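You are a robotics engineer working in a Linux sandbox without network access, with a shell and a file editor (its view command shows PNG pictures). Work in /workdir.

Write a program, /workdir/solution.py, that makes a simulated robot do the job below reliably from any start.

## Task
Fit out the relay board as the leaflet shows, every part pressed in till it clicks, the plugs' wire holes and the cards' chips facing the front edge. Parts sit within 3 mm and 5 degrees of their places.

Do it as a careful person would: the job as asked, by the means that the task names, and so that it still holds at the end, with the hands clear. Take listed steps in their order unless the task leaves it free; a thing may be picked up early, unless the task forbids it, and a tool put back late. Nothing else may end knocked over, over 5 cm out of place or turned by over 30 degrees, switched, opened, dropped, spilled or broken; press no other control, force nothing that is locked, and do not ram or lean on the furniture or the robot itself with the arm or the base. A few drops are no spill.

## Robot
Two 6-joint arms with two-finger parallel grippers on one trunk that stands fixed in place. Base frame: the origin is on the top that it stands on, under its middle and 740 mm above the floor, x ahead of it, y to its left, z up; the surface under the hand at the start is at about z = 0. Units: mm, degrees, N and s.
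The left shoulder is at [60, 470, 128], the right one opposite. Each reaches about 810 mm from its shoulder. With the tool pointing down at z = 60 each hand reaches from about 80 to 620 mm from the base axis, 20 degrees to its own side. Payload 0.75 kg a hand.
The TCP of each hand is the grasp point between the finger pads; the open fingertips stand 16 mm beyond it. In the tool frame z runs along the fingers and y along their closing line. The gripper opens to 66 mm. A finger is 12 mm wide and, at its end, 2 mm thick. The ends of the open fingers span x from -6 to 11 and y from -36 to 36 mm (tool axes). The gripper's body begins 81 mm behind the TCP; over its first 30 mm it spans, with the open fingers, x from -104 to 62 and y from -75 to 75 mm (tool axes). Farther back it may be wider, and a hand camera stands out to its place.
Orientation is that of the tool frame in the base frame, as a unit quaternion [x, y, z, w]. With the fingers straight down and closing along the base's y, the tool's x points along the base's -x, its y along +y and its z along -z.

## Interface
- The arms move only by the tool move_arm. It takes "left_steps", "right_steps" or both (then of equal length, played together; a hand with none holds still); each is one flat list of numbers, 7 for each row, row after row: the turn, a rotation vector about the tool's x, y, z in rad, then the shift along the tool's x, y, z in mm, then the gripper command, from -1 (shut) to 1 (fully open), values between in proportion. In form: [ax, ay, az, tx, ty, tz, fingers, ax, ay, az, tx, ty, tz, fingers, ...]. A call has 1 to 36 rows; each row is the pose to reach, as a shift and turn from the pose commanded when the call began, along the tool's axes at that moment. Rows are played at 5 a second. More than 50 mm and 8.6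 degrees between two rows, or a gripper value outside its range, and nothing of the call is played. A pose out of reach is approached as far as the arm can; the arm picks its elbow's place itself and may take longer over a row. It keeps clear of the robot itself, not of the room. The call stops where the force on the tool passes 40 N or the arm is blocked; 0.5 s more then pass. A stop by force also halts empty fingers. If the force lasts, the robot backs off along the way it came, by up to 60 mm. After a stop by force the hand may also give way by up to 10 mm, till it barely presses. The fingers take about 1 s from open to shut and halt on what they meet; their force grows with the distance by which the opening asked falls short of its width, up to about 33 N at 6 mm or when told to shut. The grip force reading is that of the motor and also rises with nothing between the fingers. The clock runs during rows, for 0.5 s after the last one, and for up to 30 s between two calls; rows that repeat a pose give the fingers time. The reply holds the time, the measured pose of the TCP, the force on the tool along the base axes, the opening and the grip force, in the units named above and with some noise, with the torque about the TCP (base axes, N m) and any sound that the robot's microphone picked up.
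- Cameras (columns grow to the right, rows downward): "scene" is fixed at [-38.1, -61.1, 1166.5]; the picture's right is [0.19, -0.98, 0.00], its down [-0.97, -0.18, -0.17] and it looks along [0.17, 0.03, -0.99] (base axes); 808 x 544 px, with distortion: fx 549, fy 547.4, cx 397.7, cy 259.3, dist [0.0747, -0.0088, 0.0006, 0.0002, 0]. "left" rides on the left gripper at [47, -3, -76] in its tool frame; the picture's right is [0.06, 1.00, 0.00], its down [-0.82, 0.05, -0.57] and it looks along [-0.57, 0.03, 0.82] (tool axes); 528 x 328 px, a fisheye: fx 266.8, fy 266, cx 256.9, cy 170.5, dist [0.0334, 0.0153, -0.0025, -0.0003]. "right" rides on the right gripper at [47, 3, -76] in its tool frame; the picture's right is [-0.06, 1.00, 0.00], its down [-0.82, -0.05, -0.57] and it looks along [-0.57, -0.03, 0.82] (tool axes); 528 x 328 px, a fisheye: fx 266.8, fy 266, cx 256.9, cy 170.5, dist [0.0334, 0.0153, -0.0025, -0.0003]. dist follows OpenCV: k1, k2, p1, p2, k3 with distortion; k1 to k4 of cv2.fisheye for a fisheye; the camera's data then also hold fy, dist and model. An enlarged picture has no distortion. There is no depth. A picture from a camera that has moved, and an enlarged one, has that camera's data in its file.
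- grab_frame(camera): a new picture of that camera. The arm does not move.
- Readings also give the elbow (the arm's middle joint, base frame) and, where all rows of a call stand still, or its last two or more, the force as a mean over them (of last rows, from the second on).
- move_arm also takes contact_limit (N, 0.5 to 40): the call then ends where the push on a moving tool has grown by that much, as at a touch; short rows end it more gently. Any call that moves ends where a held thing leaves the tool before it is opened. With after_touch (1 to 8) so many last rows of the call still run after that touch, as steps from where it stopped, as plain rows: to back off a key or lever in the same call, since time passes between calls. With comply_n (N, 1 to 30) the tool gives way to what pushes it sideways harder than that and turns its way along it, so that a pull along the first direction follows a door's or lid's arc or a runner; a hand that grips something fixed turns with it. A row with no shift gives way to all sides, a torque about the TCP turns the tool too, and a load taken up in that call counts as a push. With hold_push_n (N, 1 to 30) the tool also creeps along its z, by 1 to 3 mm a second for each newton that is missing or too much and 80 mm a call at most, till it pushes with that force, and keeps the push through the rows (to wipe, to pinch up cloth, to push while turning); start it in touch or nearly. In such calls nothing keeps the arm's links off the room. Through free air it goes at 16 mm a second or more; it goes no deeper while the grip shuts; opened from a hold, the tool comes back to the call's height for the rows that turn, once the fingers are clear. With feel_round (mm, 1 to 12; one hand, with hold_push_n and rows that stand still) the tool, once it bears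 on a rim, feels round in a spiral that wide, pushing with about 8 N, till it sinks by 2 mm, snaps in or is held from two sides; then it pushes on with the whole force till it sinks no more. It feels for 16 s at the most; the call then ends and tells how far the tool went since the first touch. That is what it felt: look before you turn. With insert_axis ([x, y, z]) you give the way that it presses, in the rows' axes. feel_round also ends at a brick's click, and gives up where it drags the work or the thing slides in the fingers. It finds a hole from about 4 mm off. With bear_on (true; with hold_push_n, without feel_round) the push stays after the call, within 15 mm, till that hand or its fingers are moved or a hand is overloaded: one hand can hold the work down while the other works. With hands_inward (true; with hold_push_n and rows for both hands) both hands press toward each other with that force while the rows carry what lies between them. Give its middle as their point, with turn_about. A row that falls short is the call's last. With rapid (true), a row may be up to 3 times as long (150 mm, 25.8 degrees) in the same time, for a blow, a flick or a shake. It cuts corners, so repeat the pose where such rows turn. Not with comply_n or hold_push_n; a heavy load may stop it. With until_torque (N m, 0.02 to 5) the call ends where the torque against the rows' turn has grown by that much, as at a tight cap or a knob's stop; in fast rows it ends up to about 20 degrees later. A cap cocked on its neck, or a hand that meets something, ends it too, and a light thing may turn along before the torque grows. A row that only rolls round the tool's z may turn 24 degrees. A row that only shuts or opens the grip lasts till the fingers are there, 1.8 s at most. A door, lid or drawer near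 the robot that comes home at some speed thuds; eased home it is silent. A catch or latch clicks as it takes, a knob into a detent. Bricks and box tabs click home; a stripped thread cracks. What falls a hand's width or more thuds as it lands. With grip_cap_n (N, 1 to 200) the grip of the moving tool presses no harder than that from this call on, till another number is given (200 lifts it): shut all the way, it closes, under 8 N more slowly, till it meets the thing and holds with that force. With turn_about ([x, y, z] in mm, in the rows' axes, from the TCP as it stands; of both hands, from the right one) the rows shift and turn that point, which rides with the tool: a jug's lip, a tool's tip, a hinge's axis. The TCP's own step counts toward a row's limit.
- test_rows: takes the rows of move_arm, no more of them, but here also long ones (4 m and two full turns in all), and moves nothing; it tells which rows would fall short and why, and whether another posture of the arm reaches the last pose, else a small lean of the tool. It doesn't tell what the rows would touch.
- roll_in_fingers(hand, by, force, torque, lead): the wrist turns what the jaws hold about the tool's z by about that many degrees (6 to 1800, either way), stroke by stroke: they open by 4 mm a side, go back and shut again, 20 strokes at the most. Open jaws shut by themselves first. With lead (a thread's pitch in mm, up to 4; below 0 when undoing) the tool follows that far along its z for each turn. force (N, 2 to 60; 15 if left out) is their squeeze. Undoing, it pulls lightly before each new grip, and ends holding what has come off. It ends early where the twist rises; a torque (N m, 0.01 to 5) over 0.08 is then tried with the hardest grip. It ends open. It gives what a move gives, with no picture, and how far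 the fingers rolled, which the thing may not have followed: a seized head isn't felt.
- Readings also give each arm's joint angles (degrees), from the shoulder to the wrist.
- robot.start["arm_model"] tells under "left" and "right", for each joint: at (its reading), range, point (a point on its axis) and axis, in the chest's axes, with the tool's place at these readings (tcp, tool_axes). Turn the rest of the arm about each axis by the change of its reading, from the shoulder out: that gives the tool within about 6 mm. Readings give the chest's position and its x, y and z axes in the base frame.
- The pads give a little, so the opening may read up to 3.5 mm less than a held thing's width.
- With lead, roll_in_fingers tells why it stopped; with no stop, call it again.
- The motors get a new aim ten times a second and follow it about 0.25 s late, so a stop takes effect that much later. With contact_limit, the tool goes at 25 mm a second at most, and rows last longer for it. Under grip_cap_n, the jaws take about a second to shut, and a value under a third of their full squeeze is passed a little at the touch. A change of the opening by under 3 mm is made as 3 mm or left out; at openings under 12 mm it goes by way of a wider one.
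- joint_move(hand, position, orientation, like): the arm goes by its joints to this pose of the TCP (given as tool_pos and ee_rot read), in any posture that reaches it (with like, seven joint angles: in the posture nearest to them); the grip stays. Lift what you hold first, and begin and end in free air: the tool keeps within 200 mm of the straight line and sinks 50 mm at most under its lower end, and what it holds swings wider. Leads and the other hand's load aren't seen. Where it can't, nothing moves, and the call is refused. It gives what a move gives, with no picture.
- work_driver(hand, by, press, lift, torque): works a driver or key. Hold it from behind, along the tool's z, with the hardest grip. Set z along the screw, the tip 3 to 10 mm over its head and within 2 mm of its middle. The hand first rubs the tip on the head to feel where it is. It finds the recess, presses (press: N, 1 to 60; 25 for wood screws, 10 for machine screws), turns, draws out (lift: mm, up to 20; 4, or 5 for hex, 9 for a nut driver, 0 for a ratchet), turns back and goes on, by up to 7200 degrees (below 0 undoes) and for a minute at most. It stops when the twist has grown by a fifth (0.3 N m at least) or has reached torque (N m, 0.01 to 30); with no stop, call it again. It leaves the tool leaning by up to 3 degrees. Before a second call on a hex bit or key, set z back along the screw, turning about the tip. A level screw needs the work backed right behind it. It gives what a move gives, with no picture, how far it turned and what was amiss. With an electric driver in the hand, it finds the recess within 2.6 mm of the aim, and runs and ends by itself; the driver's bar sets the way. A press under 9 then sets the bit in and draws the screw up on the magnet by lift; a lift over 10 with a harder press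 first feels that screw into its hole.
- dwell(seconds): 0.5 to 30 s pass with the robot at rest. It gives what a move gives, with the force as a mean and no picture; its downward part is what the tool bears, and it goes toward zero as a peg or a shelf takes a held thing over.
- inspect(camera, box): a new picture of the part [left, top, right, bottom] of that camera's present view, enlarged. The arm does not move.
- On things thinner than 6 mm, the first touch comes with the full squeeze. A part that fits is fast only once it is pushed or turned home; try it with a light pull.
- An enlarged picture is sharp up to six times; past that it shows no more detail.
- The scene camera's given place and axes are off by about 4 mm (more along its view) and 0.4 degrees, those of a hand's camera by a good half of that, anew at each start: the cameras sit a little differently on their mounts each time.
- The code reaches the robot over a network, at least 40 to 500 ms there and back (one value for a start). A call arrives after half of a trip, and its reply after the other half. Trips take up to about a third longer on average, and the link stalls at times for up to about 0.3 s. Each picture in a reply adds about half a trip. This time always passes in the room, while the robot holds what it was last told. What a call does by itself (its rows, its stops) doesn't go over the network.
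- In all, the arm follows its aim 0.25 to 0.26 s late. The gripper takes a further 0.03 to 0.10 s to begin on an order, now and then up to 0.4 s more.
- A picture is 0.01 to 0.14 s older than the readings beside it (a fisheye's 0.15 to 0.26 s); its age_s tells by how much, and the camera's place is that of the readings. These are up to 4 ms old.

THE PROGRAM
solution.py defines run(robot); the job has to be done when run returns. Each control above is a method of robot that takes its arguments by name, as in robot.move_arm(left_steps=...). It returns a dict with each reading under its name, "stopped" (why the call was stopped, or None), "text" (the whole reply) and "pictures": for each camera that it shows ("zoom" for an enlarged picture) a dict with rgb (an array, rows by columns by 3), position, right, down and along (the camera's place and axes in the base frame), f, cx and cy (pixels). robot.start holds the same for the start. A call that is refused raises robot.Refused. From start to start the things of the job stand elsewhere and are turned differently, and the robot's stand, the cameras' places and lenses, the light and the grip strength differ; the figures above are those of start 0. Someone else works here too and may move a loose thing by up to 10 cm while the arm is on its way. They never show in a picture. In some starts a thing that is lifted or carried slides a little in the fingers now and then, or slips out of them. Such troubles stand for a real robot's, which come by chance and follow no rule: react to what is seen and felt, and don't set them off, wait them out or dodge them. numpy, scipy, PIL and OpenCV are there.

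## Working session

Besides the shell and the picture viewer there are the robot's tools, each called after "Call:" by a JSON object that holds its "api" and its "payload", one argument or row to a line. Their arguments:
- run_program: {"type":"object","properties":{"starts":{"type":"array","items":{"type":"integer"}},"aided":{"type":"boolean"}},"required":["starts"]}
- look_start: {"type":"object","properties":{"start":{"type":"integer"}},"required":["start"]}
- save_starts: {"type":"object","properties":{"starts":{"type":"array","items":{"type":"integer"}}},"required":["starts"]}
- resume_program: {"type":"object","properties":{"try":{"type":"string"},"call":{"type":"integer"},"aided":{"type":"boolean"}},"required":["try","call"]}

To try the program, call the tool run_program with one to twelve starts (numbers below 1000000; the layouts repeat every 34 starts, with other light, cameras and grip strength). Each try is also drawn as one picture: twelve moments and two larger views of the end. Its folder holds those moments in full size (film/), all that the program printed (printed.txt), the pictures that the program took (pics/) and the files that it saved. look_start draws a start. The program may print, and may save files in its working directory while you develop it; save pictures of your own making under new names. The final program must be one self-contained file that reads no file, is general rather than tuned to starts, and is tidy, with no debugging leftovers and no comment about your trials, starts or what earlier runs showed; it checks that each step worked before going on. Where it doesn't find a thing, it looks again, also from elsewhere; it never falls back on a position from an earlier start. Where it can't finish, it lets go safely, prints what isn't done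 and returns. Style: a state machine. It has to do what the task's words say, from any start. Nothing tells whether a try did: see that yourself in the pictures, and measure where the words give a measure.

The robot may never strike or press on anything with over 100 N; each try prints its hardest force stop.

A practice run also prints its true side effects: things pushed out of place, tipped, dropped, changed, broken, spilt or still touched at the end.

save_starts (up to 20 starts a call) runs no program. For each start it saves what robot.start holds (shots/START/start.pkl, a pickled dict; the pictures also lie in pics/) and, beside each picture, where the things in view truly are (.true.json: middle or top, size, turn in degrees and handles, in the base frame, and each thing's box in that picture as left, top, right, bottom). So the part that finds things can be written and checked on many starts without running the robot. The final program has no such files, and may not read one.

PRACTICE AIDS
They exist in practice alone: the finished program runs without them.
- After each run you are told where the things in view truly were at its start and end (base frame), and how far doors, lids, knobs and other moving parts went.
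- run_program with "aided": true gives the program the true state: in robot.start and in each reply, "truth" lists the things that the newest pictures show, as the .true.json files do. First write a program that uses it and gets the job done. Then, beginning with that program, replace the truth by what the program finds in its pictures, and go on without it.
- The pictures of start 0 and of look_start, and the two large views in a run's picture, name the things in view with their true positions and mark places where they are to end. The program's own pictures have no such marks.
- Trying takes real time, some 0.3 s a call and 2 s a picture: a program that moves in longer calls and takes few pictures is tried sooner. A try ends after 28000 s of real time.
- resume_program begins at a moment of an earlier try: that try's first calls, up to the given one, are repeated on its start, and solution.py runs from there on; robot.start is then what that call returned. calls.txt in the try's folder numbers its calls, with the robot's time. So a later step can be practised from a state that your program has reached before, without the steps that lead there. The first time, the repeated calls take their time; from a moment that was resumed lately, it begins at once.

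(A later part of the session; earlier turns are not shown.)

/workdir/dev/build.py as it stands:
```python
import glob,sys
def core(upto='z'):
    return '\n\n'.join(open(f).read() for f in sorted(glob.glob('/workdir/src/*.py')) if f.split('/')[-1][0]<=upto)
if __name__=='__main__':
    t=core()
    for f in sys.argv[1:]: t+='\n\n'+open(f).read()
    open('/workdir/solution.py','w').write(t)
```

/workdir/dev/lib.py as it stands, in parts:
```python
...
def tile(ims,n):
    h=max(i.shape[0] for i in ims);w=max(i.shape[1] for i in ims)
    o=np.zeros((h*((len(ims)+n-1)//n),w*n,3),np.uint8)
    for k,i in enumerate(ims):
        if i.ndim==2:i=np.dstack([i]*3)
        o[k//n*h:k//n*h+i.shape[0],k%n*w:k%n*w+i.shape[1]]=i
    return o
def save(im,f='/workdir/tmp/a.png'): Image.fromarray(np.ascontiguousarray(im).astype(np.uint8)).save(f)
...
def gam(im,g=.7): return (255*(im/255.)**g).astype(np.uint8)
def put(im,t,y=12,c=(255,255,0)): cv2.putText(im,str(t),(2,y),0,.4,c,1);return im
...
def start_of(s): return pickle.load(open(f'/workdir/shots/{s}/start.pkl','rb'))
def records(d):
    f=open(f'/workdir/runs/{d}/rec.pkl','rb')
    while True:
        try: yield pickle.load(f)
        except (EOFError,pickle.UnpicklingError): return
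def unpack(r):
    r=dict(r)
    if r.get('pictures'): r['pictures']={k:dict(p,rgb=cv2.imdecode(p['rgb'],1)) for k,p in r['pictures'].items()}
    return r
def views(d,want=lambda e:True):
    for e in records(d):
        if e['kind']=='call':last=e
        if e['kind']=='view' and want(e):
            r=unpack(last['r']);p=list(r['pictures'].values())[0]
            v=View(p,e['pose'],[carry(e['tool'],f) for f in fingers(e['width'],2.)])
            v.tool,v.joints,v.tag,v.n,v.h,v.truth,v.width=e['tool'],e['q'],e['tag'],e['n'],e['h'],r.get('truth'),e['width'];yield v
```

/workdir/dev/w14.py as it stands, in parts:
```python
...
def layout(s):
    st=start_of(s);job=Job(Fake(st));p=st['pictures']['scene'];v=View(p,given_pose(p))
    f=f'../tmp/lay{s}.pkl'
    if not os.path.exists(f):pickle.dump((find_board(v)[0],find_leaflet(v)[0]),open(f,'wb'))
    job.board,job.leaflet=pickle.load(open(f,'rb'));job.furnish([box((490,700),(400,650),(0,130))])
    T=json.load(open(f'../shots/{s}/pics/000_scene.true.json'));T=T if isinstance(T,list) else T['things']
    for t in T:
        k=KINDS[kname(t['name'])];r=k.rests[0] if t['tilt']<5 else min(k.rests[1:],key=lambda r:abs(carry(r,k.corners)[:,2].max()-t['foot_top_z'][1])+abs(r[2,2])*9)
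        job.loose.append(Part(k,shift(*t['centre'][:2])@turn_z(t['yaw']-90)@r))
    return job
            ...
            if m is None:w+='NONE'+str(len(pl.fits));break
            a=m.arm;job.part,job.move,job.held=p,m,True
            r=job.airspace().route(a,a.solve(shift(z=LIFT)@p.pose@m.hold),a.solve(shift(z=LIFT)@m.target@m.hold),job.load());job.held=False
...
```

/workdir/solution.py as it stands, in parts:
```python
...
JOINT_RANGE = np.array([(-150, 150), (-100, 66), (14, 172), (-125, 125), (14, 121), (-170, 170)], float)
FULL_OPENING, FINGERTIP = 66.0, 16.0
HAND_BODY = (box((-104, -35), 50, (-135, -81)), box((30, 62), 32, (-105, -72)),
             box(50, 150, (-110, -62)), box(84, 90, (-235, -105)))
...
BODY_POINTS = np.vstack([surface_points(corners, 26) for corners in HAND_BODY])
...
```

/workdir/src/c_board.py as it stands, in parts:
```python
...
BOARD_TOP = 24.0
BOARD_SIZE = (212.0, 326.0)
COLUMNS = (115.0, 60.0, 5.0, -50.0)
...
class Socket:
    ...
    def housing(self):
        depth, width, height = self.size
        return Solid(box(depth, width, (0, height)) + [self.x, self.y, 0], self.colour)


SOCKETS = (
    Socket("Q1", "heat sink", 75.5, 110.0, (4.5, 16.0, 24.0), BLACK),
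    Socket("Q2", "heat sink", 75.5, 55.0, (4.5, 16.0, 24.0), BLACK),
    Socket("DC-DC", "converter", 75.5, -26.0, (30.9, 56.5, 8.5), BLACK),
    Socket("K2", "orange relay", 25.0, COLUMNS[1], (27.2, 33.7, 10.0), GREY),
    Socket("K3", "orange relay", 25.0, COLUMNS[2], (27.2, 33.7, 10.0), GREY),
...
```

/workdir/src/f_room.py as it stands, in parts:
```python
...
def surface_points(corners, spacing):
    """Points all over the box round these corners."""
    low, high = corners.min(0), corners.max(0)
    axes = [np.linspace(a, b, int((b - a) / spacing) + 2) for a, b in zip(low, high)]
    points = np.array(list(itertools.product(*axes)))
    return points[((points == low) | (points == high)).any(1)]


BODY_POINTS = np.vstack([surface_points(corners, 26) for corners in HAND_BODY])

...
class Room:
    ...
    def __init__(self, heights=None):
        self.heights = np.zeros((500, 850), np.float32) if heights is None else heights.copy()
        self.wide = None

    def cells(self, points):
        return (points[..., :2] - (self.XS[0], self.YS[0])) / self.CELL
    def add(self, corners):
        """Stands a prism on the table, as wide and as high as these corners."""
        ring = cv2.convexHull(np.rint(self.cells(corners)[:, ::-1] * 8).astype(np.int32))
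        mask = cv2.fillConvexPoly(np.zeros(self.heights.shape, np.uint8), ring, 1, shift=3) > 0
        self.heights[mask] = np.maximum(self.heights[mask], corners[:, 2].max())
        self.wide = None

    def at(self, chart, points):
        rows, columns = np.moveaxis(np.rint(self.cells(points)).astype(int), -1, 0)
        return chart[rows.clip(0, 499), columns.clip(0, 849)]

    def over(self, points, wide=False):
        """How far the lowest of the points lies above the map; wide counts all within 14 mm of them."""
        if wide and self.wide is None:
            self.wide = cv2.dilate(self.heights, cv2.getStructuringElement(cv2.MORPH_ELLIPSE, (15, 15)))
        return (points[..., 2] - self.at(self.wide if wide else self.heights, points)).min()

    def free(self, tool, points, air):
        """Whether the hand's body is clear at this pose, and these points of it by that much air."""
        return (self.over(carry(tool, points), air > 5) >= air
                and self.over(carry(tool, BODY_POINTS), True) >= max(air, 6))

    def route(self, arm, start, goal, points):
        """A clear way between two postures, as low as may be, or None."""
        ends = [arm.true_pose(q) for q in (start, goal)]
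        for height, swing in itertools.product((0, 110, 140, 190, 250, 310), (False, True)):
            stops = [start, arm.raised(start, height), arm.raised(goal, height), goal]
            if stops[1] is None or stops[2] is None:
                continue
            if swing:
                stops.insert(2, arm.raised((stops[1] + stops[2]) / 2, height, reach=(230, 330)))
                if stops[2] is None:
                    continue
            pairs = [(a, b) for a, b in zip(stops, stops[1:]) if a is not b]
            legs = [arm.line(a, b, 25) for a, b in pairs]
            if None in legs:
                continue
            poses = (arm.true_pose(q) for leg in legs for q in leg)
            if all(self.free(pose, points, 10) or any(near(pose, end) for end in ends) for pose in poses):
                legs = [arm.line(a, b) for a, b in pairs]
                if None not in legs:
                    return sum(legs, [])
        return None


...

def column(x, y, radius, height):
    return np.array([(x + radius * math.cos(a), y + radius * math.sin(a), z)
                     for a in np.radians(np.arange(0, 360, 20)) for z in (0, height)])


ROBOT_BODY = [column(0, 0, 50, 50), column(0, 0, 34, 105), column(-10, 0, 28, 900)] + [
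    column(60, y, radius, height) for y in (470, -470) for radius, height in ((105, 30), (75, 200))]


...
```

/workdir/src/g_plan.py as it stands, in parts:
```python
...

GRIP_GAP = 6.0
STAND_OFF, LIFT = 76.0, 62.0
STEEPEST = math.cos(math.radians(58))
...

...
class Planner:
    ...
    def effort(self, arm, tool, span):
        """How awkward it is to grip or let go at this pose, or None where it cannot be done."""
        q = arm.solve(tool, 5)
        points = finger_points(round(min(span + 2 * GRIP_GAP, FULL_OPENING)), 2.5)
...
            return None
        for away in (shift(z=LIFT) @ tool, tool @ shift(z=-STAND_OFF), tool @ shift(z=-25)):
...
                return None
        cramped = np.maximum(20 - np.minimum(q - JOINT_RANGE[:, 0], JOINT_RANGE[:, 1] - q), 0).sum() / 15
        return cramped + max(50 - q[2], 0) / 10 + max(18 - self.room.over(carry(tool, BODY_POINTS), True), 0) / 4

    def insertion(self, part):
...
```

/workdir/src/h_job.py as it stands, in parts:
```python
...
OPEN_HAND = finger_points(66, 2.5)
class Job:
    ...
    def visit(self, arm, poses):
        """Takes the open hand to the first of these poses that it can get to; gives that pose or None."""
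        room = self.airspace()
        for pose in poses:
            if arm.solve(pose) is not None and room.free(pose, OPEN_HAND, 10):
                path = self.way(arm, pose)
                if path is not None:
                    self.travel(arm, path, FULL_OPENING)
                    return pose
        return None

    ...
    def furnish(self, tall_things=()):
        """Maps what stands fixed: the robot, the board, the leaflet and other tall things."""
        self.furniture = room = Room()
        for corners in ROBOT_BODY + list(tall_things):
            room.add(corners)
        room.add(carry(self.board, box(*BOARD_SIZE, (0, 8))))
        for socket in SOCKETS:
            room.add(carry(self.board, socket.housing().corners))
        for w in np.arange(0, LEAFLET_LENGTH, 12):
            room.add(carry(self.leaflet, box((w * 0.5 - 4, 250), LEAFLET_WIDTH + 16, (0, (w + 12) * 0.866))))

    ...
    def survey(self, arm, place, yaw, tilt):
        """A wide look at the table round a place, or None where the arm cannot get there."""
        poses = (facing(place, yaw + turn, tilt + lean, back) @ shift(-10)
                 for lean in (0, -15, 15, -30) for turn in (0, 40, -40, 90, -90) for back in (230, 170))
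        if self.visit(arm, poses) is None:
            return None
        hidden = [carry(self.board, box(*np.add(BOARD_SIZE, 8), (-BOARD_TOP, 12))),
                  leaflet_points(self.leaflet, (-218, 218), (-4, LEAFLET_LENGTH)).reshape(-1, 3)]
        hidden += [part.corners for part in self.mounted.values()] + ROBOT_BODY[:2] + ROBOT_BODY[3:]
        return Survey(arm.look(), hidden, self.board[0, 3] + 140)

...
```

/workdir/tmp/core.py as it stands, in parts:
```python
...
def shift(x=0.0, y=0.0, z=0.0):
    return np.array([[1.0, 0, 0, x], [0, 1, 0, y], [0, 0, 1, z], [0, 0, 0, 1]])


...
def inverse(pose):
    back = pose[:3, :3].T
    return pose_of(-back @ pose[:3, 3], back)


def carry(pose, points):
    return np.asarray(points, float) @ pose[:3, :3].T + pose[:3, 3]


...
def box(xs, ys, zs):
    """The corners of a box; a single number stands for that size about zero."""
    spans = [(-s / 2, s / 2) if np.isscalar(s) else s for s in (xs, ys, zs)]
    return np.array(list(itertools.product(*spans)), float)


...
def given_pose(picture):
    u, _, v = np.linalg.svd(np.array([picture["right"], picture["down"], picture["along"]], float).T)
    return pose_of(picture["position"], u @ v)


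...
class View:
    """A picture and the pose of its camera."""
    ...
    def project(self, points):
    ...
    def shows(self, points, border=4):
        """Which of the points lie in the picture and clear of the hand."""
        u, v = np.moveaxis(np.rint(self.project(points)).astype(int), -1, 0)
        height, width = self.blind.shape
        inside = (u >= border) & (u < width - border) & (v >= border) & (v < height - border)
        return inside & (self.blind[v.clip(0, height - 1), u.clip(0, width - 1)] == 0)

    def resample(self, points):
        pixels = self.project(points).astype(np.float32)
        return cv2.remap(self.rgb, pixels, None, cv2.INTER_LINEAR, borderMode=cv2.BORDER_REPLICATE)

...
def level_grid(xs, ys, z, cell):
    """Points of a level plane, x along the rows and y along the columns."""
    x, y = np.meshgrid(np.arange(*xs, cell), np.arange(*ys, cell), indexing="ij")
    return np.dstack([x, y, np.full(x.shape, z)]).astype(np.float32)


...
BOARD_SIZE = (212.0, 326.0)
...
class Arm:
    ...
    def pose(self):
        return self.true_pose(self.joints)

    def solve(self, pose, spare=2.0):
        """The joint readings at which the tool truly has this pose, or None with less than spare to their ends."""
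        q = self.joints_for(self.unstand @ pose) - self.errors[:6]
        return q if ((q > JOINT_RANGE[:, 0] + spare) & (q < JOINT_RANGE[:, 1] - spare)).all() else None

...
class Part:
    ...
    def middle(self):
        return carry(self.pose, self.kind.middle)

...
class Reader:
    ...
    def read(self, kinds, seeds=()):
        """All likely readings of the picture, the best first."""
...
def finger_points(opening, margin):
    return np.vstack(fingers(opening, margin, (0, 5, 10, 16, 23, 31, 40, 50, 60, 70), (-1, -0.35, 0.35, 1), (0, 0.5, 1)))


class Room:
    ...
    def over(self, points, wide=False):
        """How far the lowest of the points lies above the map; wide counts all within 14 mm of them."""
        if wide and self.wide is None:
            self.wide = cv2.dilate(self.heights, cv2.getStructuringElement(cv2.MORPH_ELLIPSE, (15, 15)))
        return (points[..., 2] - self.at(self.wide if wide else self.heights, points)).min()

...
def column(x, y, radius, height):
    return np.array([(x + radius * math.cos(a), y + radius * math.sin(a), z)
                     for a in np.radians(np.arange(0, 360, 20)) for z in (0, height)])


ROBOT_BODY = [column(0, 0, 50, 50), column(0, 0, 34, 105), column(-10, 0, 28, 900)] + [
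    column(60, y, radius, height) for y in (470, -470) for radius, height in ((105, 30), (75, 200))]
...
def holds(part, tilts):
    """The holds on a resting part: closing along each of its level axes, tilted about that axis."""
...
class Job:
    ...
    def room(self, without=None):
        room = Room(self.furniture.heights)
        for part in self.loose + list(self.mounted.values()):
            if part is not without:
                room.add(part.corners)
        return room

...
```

View /workdir/tmp/a.png

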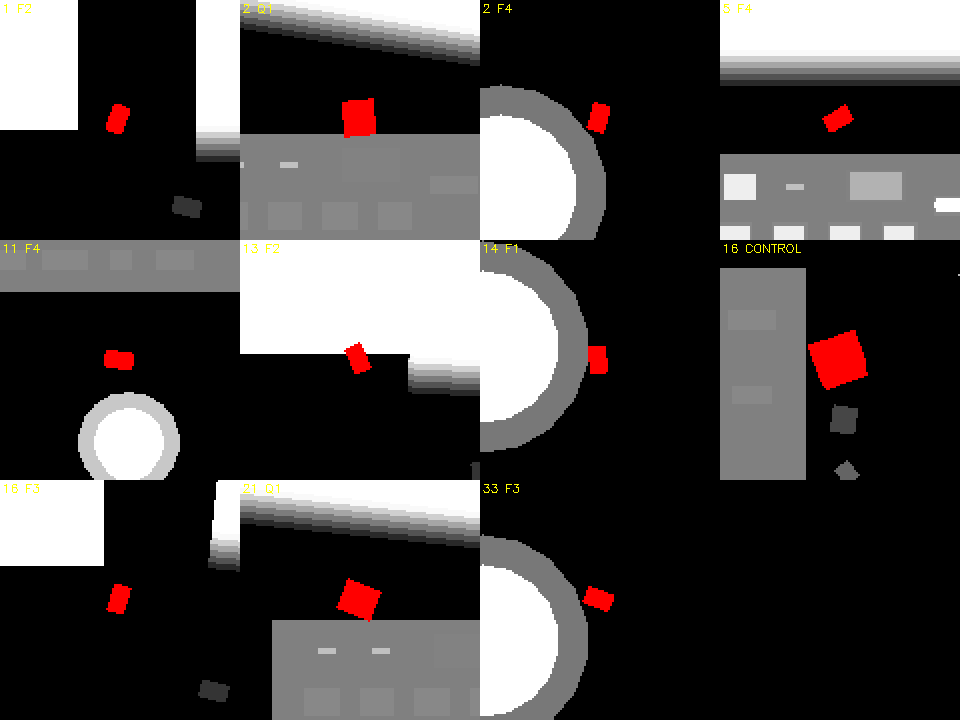

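```bash
cd /workdir/dev; cat > w17.py <<'E'
from w14 import *
for s,n in ((11,'yellow fuse'),(5,'yellow fuse'),(16,'red fuse')):
    job=layout(s);p=[p for p in job.loose if p.kind.name==n][0];room=job.room(p);print(s,p.pose[:3].round(2).tolist())
    for (hold,span,cost),arm in itertools.product(holds(p,(0,-24,24)),job.arms):
        tool=p.pose@hold;pts=finger_points(round(min(span+12,66)),2.5)
        q=arm.solve(tool,5)
        if q is not None:print(arm.name,span,tool[:3,2],tool[:3,0],q.round(),round(room.over(carry(tool,pts)),1),round(room.over(carry(tool,BODY_POINTS),True)))
E
python w17.py
```

```text
11 [[0.0, -1.0, 0.09, 81.84], [0.0, 0.09, 1.0, -3.25], [-1.0, 0.0, 0.0, 6.55]]
right 16.1 [ 0.  0. -1.] [-0.09 -1.   -0.  ] [87. 33. 83. -0. 64.  2.] -33.0 -820
right 16.1 [ 0.04  0.41 -0.91] [-0.08 -0.91 -0.41] [ 88.  21. 107.  -2.  28.   5.] -32.3 -833
left 16.1 [-0.04 -0.41 -0.91] [-0.08 -0.91  0.41] [ -85.   17.  114.   -9.   26. -163.] -0.5 -815
right 16.1 [-0.04 -0.41 -0.91] [-0.08 -0.91  0.41] [ 87.  53.  49.   1. 102.   2.] -0.5 -815
left 16.1 [-0. -0. -1.] [ 0.09  1.   -0.  ] [-87.  29.  89.  -0.  62.   8.] -33.0 -820
left 16.1 [-0.04 -0.41 -0.91] [ 0.08  0.91 -0.41] [-85.  18. 112.  -9.  27.  17.] -0.5 -813
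left 16.1 [ 0.04  0.41 -0.91] [0.08 0.91 0.41] [-88.  47.  59.   3.  97.   6.] -32.3 -836
left 26.6 [ 0. -0. -1.] [-1.    0.09 -0.  ] [-87.  29.  90.   0.  61. -82.] 2.0 -810
right 26.6 [ 0. -0. -1.] [-1.    0.09 -0.  ] [87. 32. 84. -0. 64. 92.] 2.0 -810
left 26.6 [ 0.41 -0.04 -0.91] [-0.91  0.08 -0.41] [ -98.   30.   92.   27.   63. -106.] -57.3 -839
right 26.6 [ 0.41 -0.04 -0.91] [-0.91  0.08 -0.41] [ 97.  36.  81. -25.  70. 112.] -57.3 -839
left 26.6 [-0.41  0.04 -0.91] [-0.91  0.08  0.41] [-77.  34.  84. -24.  71. -62.] 1.0 14
right 26.6 [-0.41  0.04 -0.91] [-0.91  0.08  0.41] [77. 35. 83. 26. 68. 71.] 1.0 14
left 26.6 [-0.  0. -1.] [ 1.   -0.09 -0.  ] [-88.  29.  90.  -0.  61.  97.] 2.0 -801
right 26.6 [-0.  0. -1.] [ 1.   -0.09 -0.  ] [ 88.  32.  84.   0.  64. -87.] 2.0 -801
left 26.6 [-0.41  0.04 -0.91] [ 0.91 -0.08 -0.41] [-77.  33.  85. -24.  71. 118.] 1.0 -763
right 26.6 [-0.41  0.04 -0.91] [ 0.91 -0.08 -0.41] [  77.   34.   83.   26.   68. -109.] 1.0 -763
left 26.6 [ 0.41 -0.04 -0.91] [ 0.91 -0.08  0.41] [-98.  30.  92.  27.  63.  73.] -57.3 -841
right 26.6 [ 0.41 -0.04 -0.91] [ 0.91 -0.08  0.41] [ 98.  36.  81. -25.  71. -67.] -57.3 -841
5 [[0.0, 0.87, 0.5, 445.35], [-0.0, 0.5, -0.87, -81.48], [-1.0, 0.0, 0.0, 6.55]]
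right 16.1 [ 0. -0. -1.] [-0.5   0.87 -0.  ] [ 44.  45.  61.  -0.  74. 104.] 1.0 -24
right 16.1 [ 0.2  -0.35 -0.91] [-0.46  0.79 -0.41] [ 52.  53.  48. -22.  88. 115.] -13.1 4
right 16.1 [-0.2   0.35 -0.91] [-0.46  0.79  0.41] [35. 43. 67. 26. 69. 85.] -6.8 -75
right 16.1 [-0.  0. -1.] [ 0.5  -0.87 -0.  ] [ 44.  45.  60.   0.  75. -76.] 1.0 -24
right 16.1 [-0.2   0.35 -0.91] [ 0.46 -0.79 -0.41] [ 35.  43.  67.  26.  70. -94.] -6.8 -58
right 16.1 [ 0.2  -0.35 -0.91] [ 0.46 -0.79  0.41] [ 53.  54.  47. -22.  89. -65.] -13.1 1
right 26.6 [ 0.35  0.2  -0.91] [0.79 0.46 0.41] [  47.   30.   91.  -11.   36. -156.] -13.1 15
right 26.6 [ 0.  0. -1.] [-0.87 -0.5  -0.  ] [44. 46. 59. -0. 75. 14.] 2.0 -57
right 26.6 [ 0.35  0.2  -0.91] [-0.79 -0.46 -0.41] [ 46.  31.  90. -11.  37.  24.] -13.1 19
16 [[-0.0, -0.29, -0.96, 468.72], [0.0, -0.96, 0.29, 380.11], [-1.0, 0.0, 0.0, 6.55]]
left 16.1 [ 0. -0. -1.] [-0.96  0.29 -0.  ] [-12.  21. 104.  -0.  55.   5.] -78.0 -50
left 16.1 [ 0.39 -0.12 -0.91] [-0.87  0.27 -0.41] [-11.  10. 125.  -7.  22.  12.] 1.0 -12
left 16.1 [-0.39  0.12 -0.91] [-0.87  0.27  0.41] [-13.  36.  80.   2.  87.   3.] -104.9 -66
left 26.6 [ 0.  0. -1.] [-0.29 -0.96 -0.  ] [-12.  20. 105.   0.  55. -85.] -68.0 -50
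left 26.6 [ 0.12  0.39 -0.91] [-0.27 -0.87 -0.41] [ -24.   22.  105.   28.   59. -113.] 1.0 -12
left 26.6 [-0.12 -0.39 -0.91] [-0.27 -0.87  0.41] [ -0.  25. 101. -26.  64. -60.] -104.9 -81
left 26.6 [-0. -0. -1.] [ 0.29  0.96 -0.  ] [-13.  20. 105.  -0.  55.  94.] -68.0 -50
left 26.6 [-0.12 -0.39 -0.91] [ 0.27  0.87 -0.41] [ -1.  24. 102. -26.  64. 120.] -104.9 -69
left 26.6 [ 0.12  0.39 -0.91] [0.27 0.87 0.41] [-25.  22. 105.  28.  59.  66.] 1.0 -21
```

```bash
cd /workdir/dev; cat > w18.py <<'E'
from lib import *
ims=[]
for d in ('008_start0','008_start2','008_start13'):
  for v in views(d):
    if not v.fisheye: continue
    for c in ((60,470,20),(60,-470,20),(0,0,20)):
        u=v.project(np.array(c,float));z=carry(inverse(v.pose),c)[2]
        if 60<u[0]<470 and 20<u[1]<260 and 50<z<420:
            im=gam(v.rgb,.5).copy()
            for C in ROBOT_BODY:
                if np.linalg.norm(C.mean(0)[:2]-c[:2])<30:
                    for zz in np.unique(C[:,2]):
                        P=C[C[:,2]==zz]
                        if (carry(inverse(v.pose),P)[:,2]>20).all(): cv2.polylines(im,[(v.project(P)*8).astype(np.int32)],True,(255,0,255),1,cv2.LINE_AA,3)
            ims.append((c,put(im,f'{d} {v.n} {v.pose[:3,3].round()}')))
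print(len(ims))
A=[i for c,i in ims if c[0]];B=[i for c,i in ims if not c[0]]
save(tile(A[::max(1,len(A)//4)][:4]+B[::max(1,len(B)//2)][:2],2))
E
python w18.py
```

```text
12
```

View /workdir/tmp/a.png

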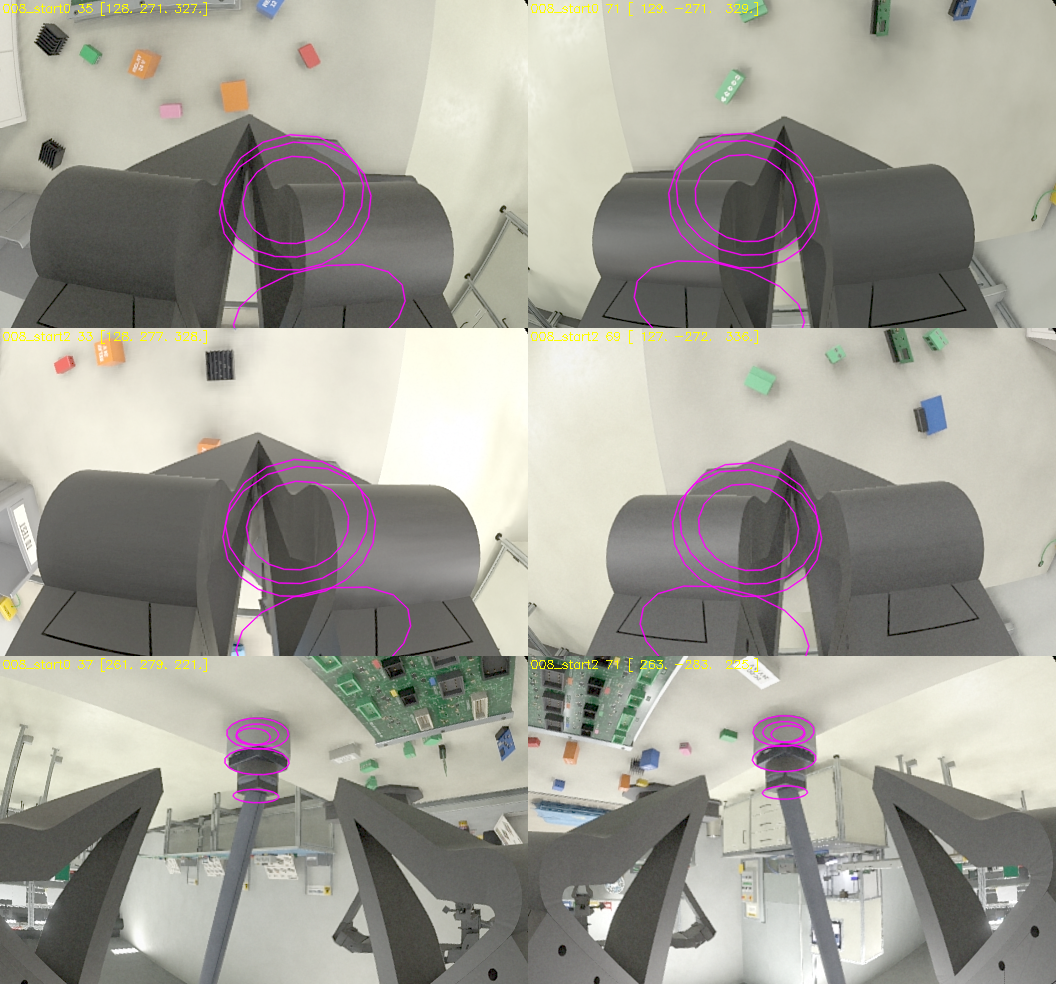

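```bash
cd /workdir/dev; cat > w18.py <<'E'
from lib import *
ims=[]
def ov(v,c,half,f):
    u=v.project(np.array(c,float)).astype(int);pad=cv2.copyMakeBorder(gam(v.rgb,.5),*[half]*4,0)
    im=cv2.resize(pad[u[1]:u[1]+2*half,u[0]:u[0]+2*half],None,fx=f,fy=f,interpolation=cv2.INTER_CUBIC)
    for r,zz in ((100,0),(100,20),(75,100)):
        P=column(c[0],c[1],r,zz)[1::2]
        for p in (v.project(P)-u+half+.5)*f:cv2.circle(im,tuple(p.astype(int)),2,{0:(255,0,255),20:(0,255,0),100:(0,255,255)}[zz],-1)
    return im
for s in (0,14):
    p=start_of(s)['pictures']['scene'];v=View(p,given_pose(p));ims.append(ov(v,(60,-470 if s==0 else 470,20),85,3))
B=[]
for d in ('008_start0','008_start2','008_start13','008_start4'):
  for v in views(d):
    if not v.fisheye: continue
    for c in ((60,470,40),(60,-470,40)):
        u=v.project(np.array(c,float));l=carry(inverse(v.pose),c)
        if 30<u[0]<500 and 20<u[1]<170 and l[2]>50 and v.shows(np.array([c],float)).all():B.append((np.linalg.norm(l),put(ov(v,c,64,4),f'{d} {v.n} {v.pose[:3,3].round()}')))
B.sort(key=lambda b:b[0]);print([round(b[0]) for b in B])
save(tile(ims+[b[1] for b in B[:2]],2))
E
python w18.py
```

```text
[436, 446]
```

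View /workdir/tmp/a.png

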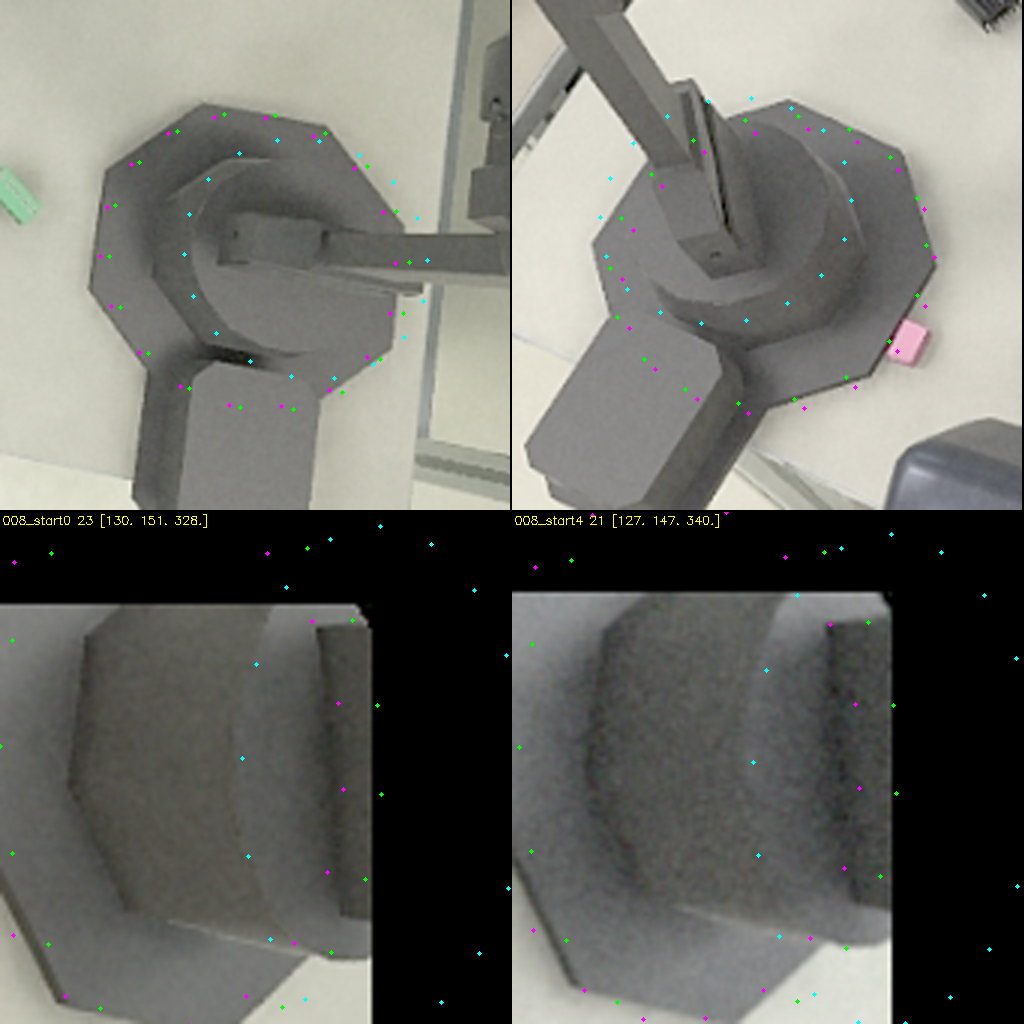

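```bash
cd /workdir/dev; cat > w19.py <<'E'
from lib import *
R=list(records('008_start0'));print(collections.Counter(e['kind'] for e in R))
B=[e for e in R if e['kind']=='board'];print(B[0].keys() if B else None)
board=B[-1]['board'];ims=[]
for v in views('008_start0'):
    if not v.fisheye: continue
    C=carry(board,box(*BOARD_SIZE,(-24,0)));e=carry(inverse(board),v.pose[:3,3])
    if v.shows(C).sum()>=4: ims.append((max(abs(e[0])-106,abs(e[1])-163)/e[2],v))
ims.sort(key=lambda a:-a[0]);o=[]
for _,v in ims[:4]:
    C=carry(board,box(*BOARD_SIZE,(-24,0)));u=v.project(C);ok=v.shows(C);c=u[ok].mean(0).astype(int)
    f=3;pad=cv2.copyMakeBorder(v.rgb,*[100]*4,0);im=cv2.resize(pad[c[1]+40:c[1]+160,c[0]+10:c[0]+190],None,fx=f,fy=f,interpolation=cv2.INTER_CUBIC)
    for p in (u-c+[90,60]+.5)*f:cv2.circle(im,tuple(p.astype(int)),3,(255,0,255),-1)
    o.append(put(im,f'{v.n} {carry(inverse(board),v.pose[:3,3]).round()}'))
save(tile(o,2))
E
python w19.py
```

```text
Counter({'call': 188, 'play': 102, 'view': 83, 'start': 1, 'board': 1})
dict_keys(['kind', 'board'])
```

View /workdir/tmp/a.png

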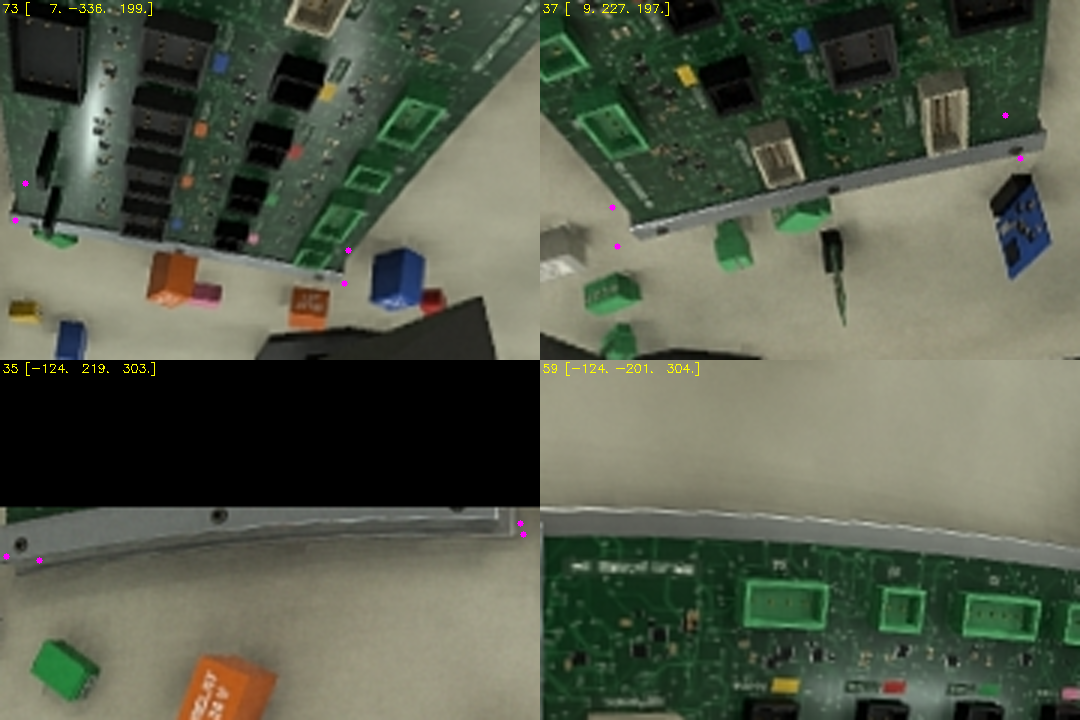

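```bash
cd /workdir/dev; cat > w19.py <<'E'
from lib import *
R=list(records('008_start0'));board=[e for e in R if e['kind']=='board'][-1]['board']
V=[v for v in views('008_start0') if v.fisheye]
o=[]
for (cx,cy) in ((100,155),(100,-155),(-100,155),(-100,-155)):
    P=carry(board,(cx,cy,0))
    C=sorted([v for v in V if v.shows(carry(board,box(30,30,(0,0))+[cx,cy,0])).all()],key=lambda v:np.linalg.norm((v.pose[:3,3]-P)[:2]))
    for v in C[:2]:
        g=carry(board,level_grid((cx-30,cx+30),(cy-30,cy+30),0,.25)).astype(np.float32);im=gam(v.resample(g))[::-1,::-1].copy()
        for k in range(0,240,40):im[k,::6]=(255,0,255);im[::6,k]=(255,0,255)
        o.append(put(im,f'{cx},{cy} e{(carry(inverse(board),v.pose[:3,3])-[cx,cy,0]).round()}'))
save(tile(o,4))
E
python w19.py
```

```text
(no output)
```

View /workdir/tmp/a.png

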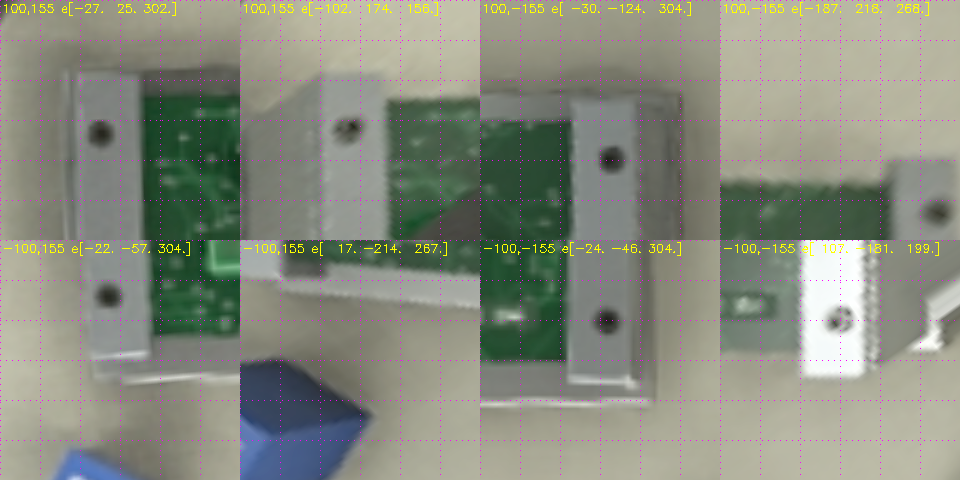

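```bash
cd /workdir/src; python - <<'E'
def sub(p,*pairs):
    t=open(p).read()
    for a,b in zip(pairs[::2],pairs[1::2]):
        assert a in t,(p,a)
        t=t.replace(a,b)
    open(p,'w').write(t)
sub('c_board.py',"BOARD_SIZE = (212.0, 326.0)","HOLDER = (box(222, 336, (-BOARD_TOP, -17)), box(202, 326, (-BOARD_TOP, 4)),\n          box(211, (146, 164), (-BOARD_TOP, 4)), box(211, (-164, -146), (-BOARD_TOP, 4)))")
sub('h_job.py',"        room.add(carry(self.board, box(*BOARD_SIZE, (0, 8))))\n        for socket in SOCKETS:\n            room.add(carry(self.board, socket.housing().corners))",
"        for corners in [*HOLDER, *(socket.housing().corners for socket in SOCKETS)]:\n            room.add(carry(self.board, corners))",
"box(*np.add(BOARD_SIZE, 8), (-BOARD_TOP, 12))","box(220, 334, (-BOARD_TOP, 12))",
"ROBOT_BODY[:2] + ROBOT_BODY[3:]","ROBOT_BODY[1:]")
sub('f_room.py',"BODY_POINTS = np.vstack([surface_points(corners, 26) for corners in HAND_BODY])",
"BODY_POINTS = np.vstack([surface_points(corners, 14) for corners in HAND_BODY[:3]] + [surface_points(HAND_BODY[3], 28)])",
"        self.wide = None\n\n    def cells","        self.widened = {}\n\n    def cells","        self.wide = None\n","        self.widened = {}\n",
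'''    def over(self, points, wide=False):
        """How far the lowest of the points lies above the map; wide counts all within 14 mm of them."""
        if wide and self.wide is None:
            self.wide = cv2.dilate(self.heights, cv2.getStructuringElement(cv2.MORPH_ELLIPSE, (15, 15)))
        return (points[..., 2] - self.at(self.wide if wide else self.heights, points)).min()

    def free(self, tool, points, air):
        """Whether the hand's body is clear at this pose, and these points of it by that much air."""
        return (self.over(carry(tool, points), air > 5) >= air
                and self.over(carry(tool, BODY_POINTS), True) >= max(air, 6))
''','''    def over(self, points, radius=0):
        """How far the lowest of the points lies above all that stands within a radius of it."""
        if radius not in self.widened:
            size = 2 * int(radius / self.CELL) + 1
            self.widened[radius] = cv2.dilate(self.heights, cv2.getStructuringElement(cv2.MORPH_ELLIPSE, (size, size)))
        return (points[..., 2] - self.at(self.widened[radius], points)).min()

    def free(self, tool, points):
        """Whether the hand's body and these points of the hand have air enough to travel through this pose."""
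        return self.over(carry(tool, points), 14) >= 10 and self.over(carry(tool, BODY_POINTS), 14) >= 10

    def grip_gap(self, tool, span):
        """How far each finger may stand off a part this wide as the hand goes in or out, or None."""
        poses = (tool, tool @ shift(z=-20), tool @ shift(z=-45), shift(z=20) @ tool)
        for gap, margin in ((6.0, 2.5), (4.0, 1.5), (2.5, 0.5)):
            points = finger_points(round(min(span + 2 * gap, FULL_OPENING)), margin)
            if all(self.over(carry(pose, points)) > -2 for pose in poses):
                return gap if all(self.over(carry(pose, BODY_POINTS), 8) >= 5 for pose in poses) else None
        return None
''',"self.free(pose, points, 10)","self.free(pose, points)",
'''def column(x, y, radius, height):
    return np.array([(x + radius * math.cos(a), y + radius * math.sin(a), z)
                     for a in np.radians(np.arange(0, 360, 20)) for z in (0, height)])


ROBOT_BODY = [column(0, 0, 50, 50), column(0, 0, 34, 105), column(-10, 0, 28, 900)] + [
    column(60, y, radius, height) for y in (470, -470) for radius, height in ((105, 30), (75, 200))]
''','''def column(x, y, radius, height, sides=16):
    return np.array([(x + radius * math.cos(a), y + radius * math.sin(a), z)
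                     for a in (np.arange(sides) + 0.5) * 2 * math.pi / sides for z in (0, height)])


ROBOT_BODY = [column(-10, 0, 28, 900), column(0, 0, 50, 55), column(0, 0, 34, 105)] + [
    corners for y in (470, -470) for corners in (column(60, y, 109, 13, 8), column(60, y, 74, 105), column(60, y, 55, 200),
                                                 box((-145, -20), (y - 53, y + 53), (0, 115)))]
''')
sub('h_job.py',"room.free(pose, OPEN_HAND, 10)","room.free(pose, OPEN_HAND)")
sub('g_plan.py',"GRIP_GAP = 6.0\n","",'''        points = finger_points(round(min(span + 2 * GRIP_GAP, FULL_OPENING)), 2.5)
        if q is None or not self.room.free(tool, points, -2.0):
            return None
        for away in (shift(z=LIFT) @ tool, tool @ shift(z=-STAND_OFF), tool @ shift(z=-25)):
            if arm.solve(away, 4) is None or not self.room.free(away, points, -2.0):
                return None
        cramped = np.maximum(20 - np.minimum(q - JOINT_RANGE[:, 0], JOINT_RANGE[:, 1] - q), 0).sum() / 15
        return cramped + max(50 - q[2], 0) / 10 + max(18 - self.room.over(carry(tool, BODY_POINTS), True), 0) / 4
''','''        finger_gap = None if q is None else self.room.grip_gap(tool, span)
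        if finger_gap is None:
            return None
        for away, opening in ((shift(z=LIFT) @ tool, round(span)), (tool @ shift(z=-STAND_OFF), FULL_OPENING)):
            if (arm.solve(away, 4) is None or self.room.over(carry(away, finger_points(opening, 2.5))) < 3
                    or self.room.over(carry(away, BODY_POINTS), 8) < 5):
                return None
        cramped = np.maximum(20 - np.minimum(q - JOINT_RANGE[:, 0], JOINT_RANGE[:, 1] - q), 0).sum() / 15
        close = np.clip(18 - self.room.over(carry(tool, BODY_POINTS), 16), 0, 20) / 4
        return cramped + close + max(50 - q[2], 0) / 10 + (6 - finger_gap) * 1.5
''',"SMALL_TILTS, LARGE_TILTS = (0, -12, 12, -24, 24), (-55, -51, 36, 39)","SMALL_TILTS, LARGE_TILTS = (0, -8, 8, -16, 16, -24, 24), (-55, -51, -42, -33, 31, 36, 39)")
E
cat > ../dev/ed.py <<'E'
def sub(p,*pairs):
    p='/workdir/src/'+p;t=open(p).read()
    for a,b in zip(pairs[::2],pairs[1::2]):
        assert t.count(a)==1,(p,t.count(a),a)
        t=t.replace(a,b)
    open(p,'w').write(t)
E
cd ../dev; sed -i 's/box((490,700),(400,650),(0,130))/box((545,700),(400,650),(0,130))/' w14.py; (python w14.py 0 1 2 5 11 13 > ../tmp/p1.txt &  python w14.py 14 16 21 30 33 3 > ../tmp/p2.txt; wait); cat ../tmp/p1.txt ../tmp/p2.txt
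```

```text
0 42s lL R8 L llL L L R R lL llL llllll lL rrrrrr R16 R rrR
1 9s lL R L lL lL lL16 R rR lL llL llL lL8 llL rrR R R
2 15s rrrL R8 L L L lL8 R rR rL l!lL lL llL R24 rR8 R rrR
5 13s llL8 R L8 lL24 L lR R R llL lL lL24 rrR R R R rR
11 14s lL R16 L L16 L lL8 R rrR llL lL lL llL R24 rrR R rR
13 21s llL L L L L lL R R llL llL llL llllll L24 rR24 rR16 R
14 10s lL R L L L lL8 rrrR R llL llL llL lL rR24 rR8 R R
16 21s llL R L lL lL lL16 NONE13 R lL lllllL llL lL8 rR16 rrR R R
21 19s rl!llL R L8 lL24 L lR rR R llL llL lL16 llL24 R24 rR R rR
30 18s llL R L lL lL llL8 R R llL llL llL lL R16 rrR rrR rR
33 16s llL R L llL lL lL R R llL llL lL llL rR24 R24 R!16 R
3 11s lL R L8 lL24 L llR R rR lL lL llR8 lL24 R rR rrR R
```

```bash
cd /workdir/dev; python - <<'E'
t=open('w14.py').read()
t=t.replace("            a=m.arm;","            if os.environ.get('V')==so.name:print(p.middle.round(),p.pose[:3,2],'->',m.target[:3,3].round(),m.target[:3,2],m.arm.name,m.hold[:3,2],round(m.cost,1),len(pl.fits),[(f.arm.name[0],round(f.span),round(f.cost,1)) for f in pl.fits[:6]])\n            a=m.arm;")
open('w14.py','w').write(t)
E
(V=F3 python w14.py 0 > ../tmp/p1.txt & V=F4 python w14.py 13 > ../tmp/p2.txt; wait); cat ../tmp/p1.txt ../tmp/p2.txt
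```

```text
[ 66. 265.   7.] [-0.54  0.84  0.  ] -> [ 47. 199.   7.] [1.   0.07 0.  ] left [ 1. -0.  0.] 2.8 92 [('l', 16, np.float64(0.0)), ('l', 16, np.float64(0.0)), ('r', 16, np.float64(0.0)), ('r', 16, np.float64(0.0)), ('l', 16, np.float64(0.0)), ('l', 16, np.float64(0.0))]
[ 60. 200.   7.] [1.   0.07 0.  ] -> [ 48. 154.   7.] [0.9  0.43 0.  ] left [1. 0. 0.] 2.8 92 [('l', 16, np.float64(0.0)), ('l', 16, np.float64(0.0)), ('r', 16, np.float64(0.0)), ('r', 16, np.float64(0.0)), ('l', 16, np.float64(0.0)), ('l', 16, np.float64(0.0))]
[ 60. 160.   7.] [0.9  0.43 0.  ] -> [ 50. 152.   7.] [0.77 0.63 0.  ] left [1. 0. 0.] 2.8 92 [('l', 16, np.float64(0.0)), ('l', 16, np.float64(0.0)), ('r', 16, np.float64(0.0)), ('r', 16, np.float64(0.0)), ('l', 16, np.float64(0.0)), ('l', 16, np.float64(0.0))]
[ 60. 160.   7.] [0.77 0.63 0.  ] -> [ 49. 133.   7.] [0.83 0.55 0.  ] left [1. 0. 0.] 2.8 92 [('l', 16, np.float64(0.0)), ('l', 16, np.float64(0.0)), ('r', 16, np.float64(0.0)), ('r', 16, np.float64(0.0)), ('l', 16, np.float64(0.0)), ('l', 16, np.float64(0.0))]
[ 60. 140.   7.] [0.83 0.55 0.  ] -> [ 48. 134.   7.] [0.9  0.43 0.  ] left [1. 0. 0.] 2.8 92 [('l', 16, np.float64(0.0)), ('l', 16, np.float64(0.0)), ('r', 16, np.float64(0.0)), ('r', 16, np.float64(0.0)), ('l', 16, np.float64(0.0)), ('l', 16, np.float64(0.0))]
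[ 60. 140.   7.] [0.9  0.43 0.  ] -> [ 49. 132.   7.] [0.82 0.57 0.  ] left [1. 0. 0.] 2.8 92 [('l', 16, np.float64(0.0)), ('l', 16, np.float64(0.0)), ('r', 16, np.float64(0.0)), ('r', 16, np.float64(0.0)), ('l', 16, np.float64(0.0)), ('l', 16, np.float64(0.0))]
0 36s lL R8 L llL L L R R lL llL llllll lL rrrrrr R16 R rrR
[138. -11.   7.] [-0.78 -0.63  0.  ] -> [ 67. 117.   7.] [0.97 0.24 0.  ] left [1. 0. 0.] 2.8 82 [('l', 16, np.float64(0.0)), ('l', 16, np.float64(0.0)), ('l', 16, np.float64(0.0)), ('l', 16, np.float64(0.0)), ('l', 13, np.float64(0.5)), ('l', 13, np.float64(0.5))]
[ 80. 120.   7.] [0.97 0.24 0.  ] -> [ 87. 119.   7.] [1.  0.1 0. ] left [1. 0. 0.] 2.8 82 [('l', 16, np.float64(0.0)), ('l', 16, np.float64(0.0)), ('l', 16, np.float64(0.0)), ('l', 16, np.float64(0.0)), ('l', 13, np.float64(0.5)), ('l', 13, np.float64(0.5))]
[100. 120.   7.] [1.  0.1 0. ] -> [87. 97.  7.] [0.96 0.26 0.  ] left [1. 0. 0.] 2.8 82 [('l', 16, np.float64(0.0)), ('l', 16, np.float64(0.0)), ('l', 16, np.float64(0.0)), ('l', 16, np.float64(0.0)), ('l', 13, np.float64(0.5)), ('l', 13, np.float64(0.5))]
[100. 100.   7.] [0.96 0.26 0.  ] -> [87. 76.  7.] [0.95 0.32 0.  ] left [ 1. -0.  0.] 2.8 82 [('l', 16, np.float64(0.0)), ('l', 16, np.float64(0.0)), ('l', 16, np.float64(0.0)), ('l', 16, np.float64(0.0)), ('l', 13, np.float64(0.5)), ('l', 13, np.float64(0.5))]
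[100.  80.   7.] [0.95 0.32 0.  ] -> [87. 79.  7.] [1.   0.04 0.  ] left [1. 0. 0.] 2.8 82 [('l', 16, np.float64(0.0)), ('l', 16, np.float64(0.0)), ('l', 16, np.float64(0.0)), ('l', 16, np.float64(0.0)), ('l', 13, np.float64(0.5)), ('l', 13, np.float64(0.5))]
[100.  80.   7.] [1.   0.04 0.  ] -> [ 87. 139.   7.] [1.  0.1 0. ] left [ 1. -0.  0.] 2.8 82 [('l', 16, np.float64(0.0)), ('l', 16, np.float64(0.0)), ('l', 16, np.float64(0.0)), ('l', 16, np.float64(0.0)), ('l', 13, np.float64(0.5)), ('l', 13, np.float64(0.5))]
13 22s llL L L L L lL R R llL llL llL llllll L24 rR24 rR16 R
```

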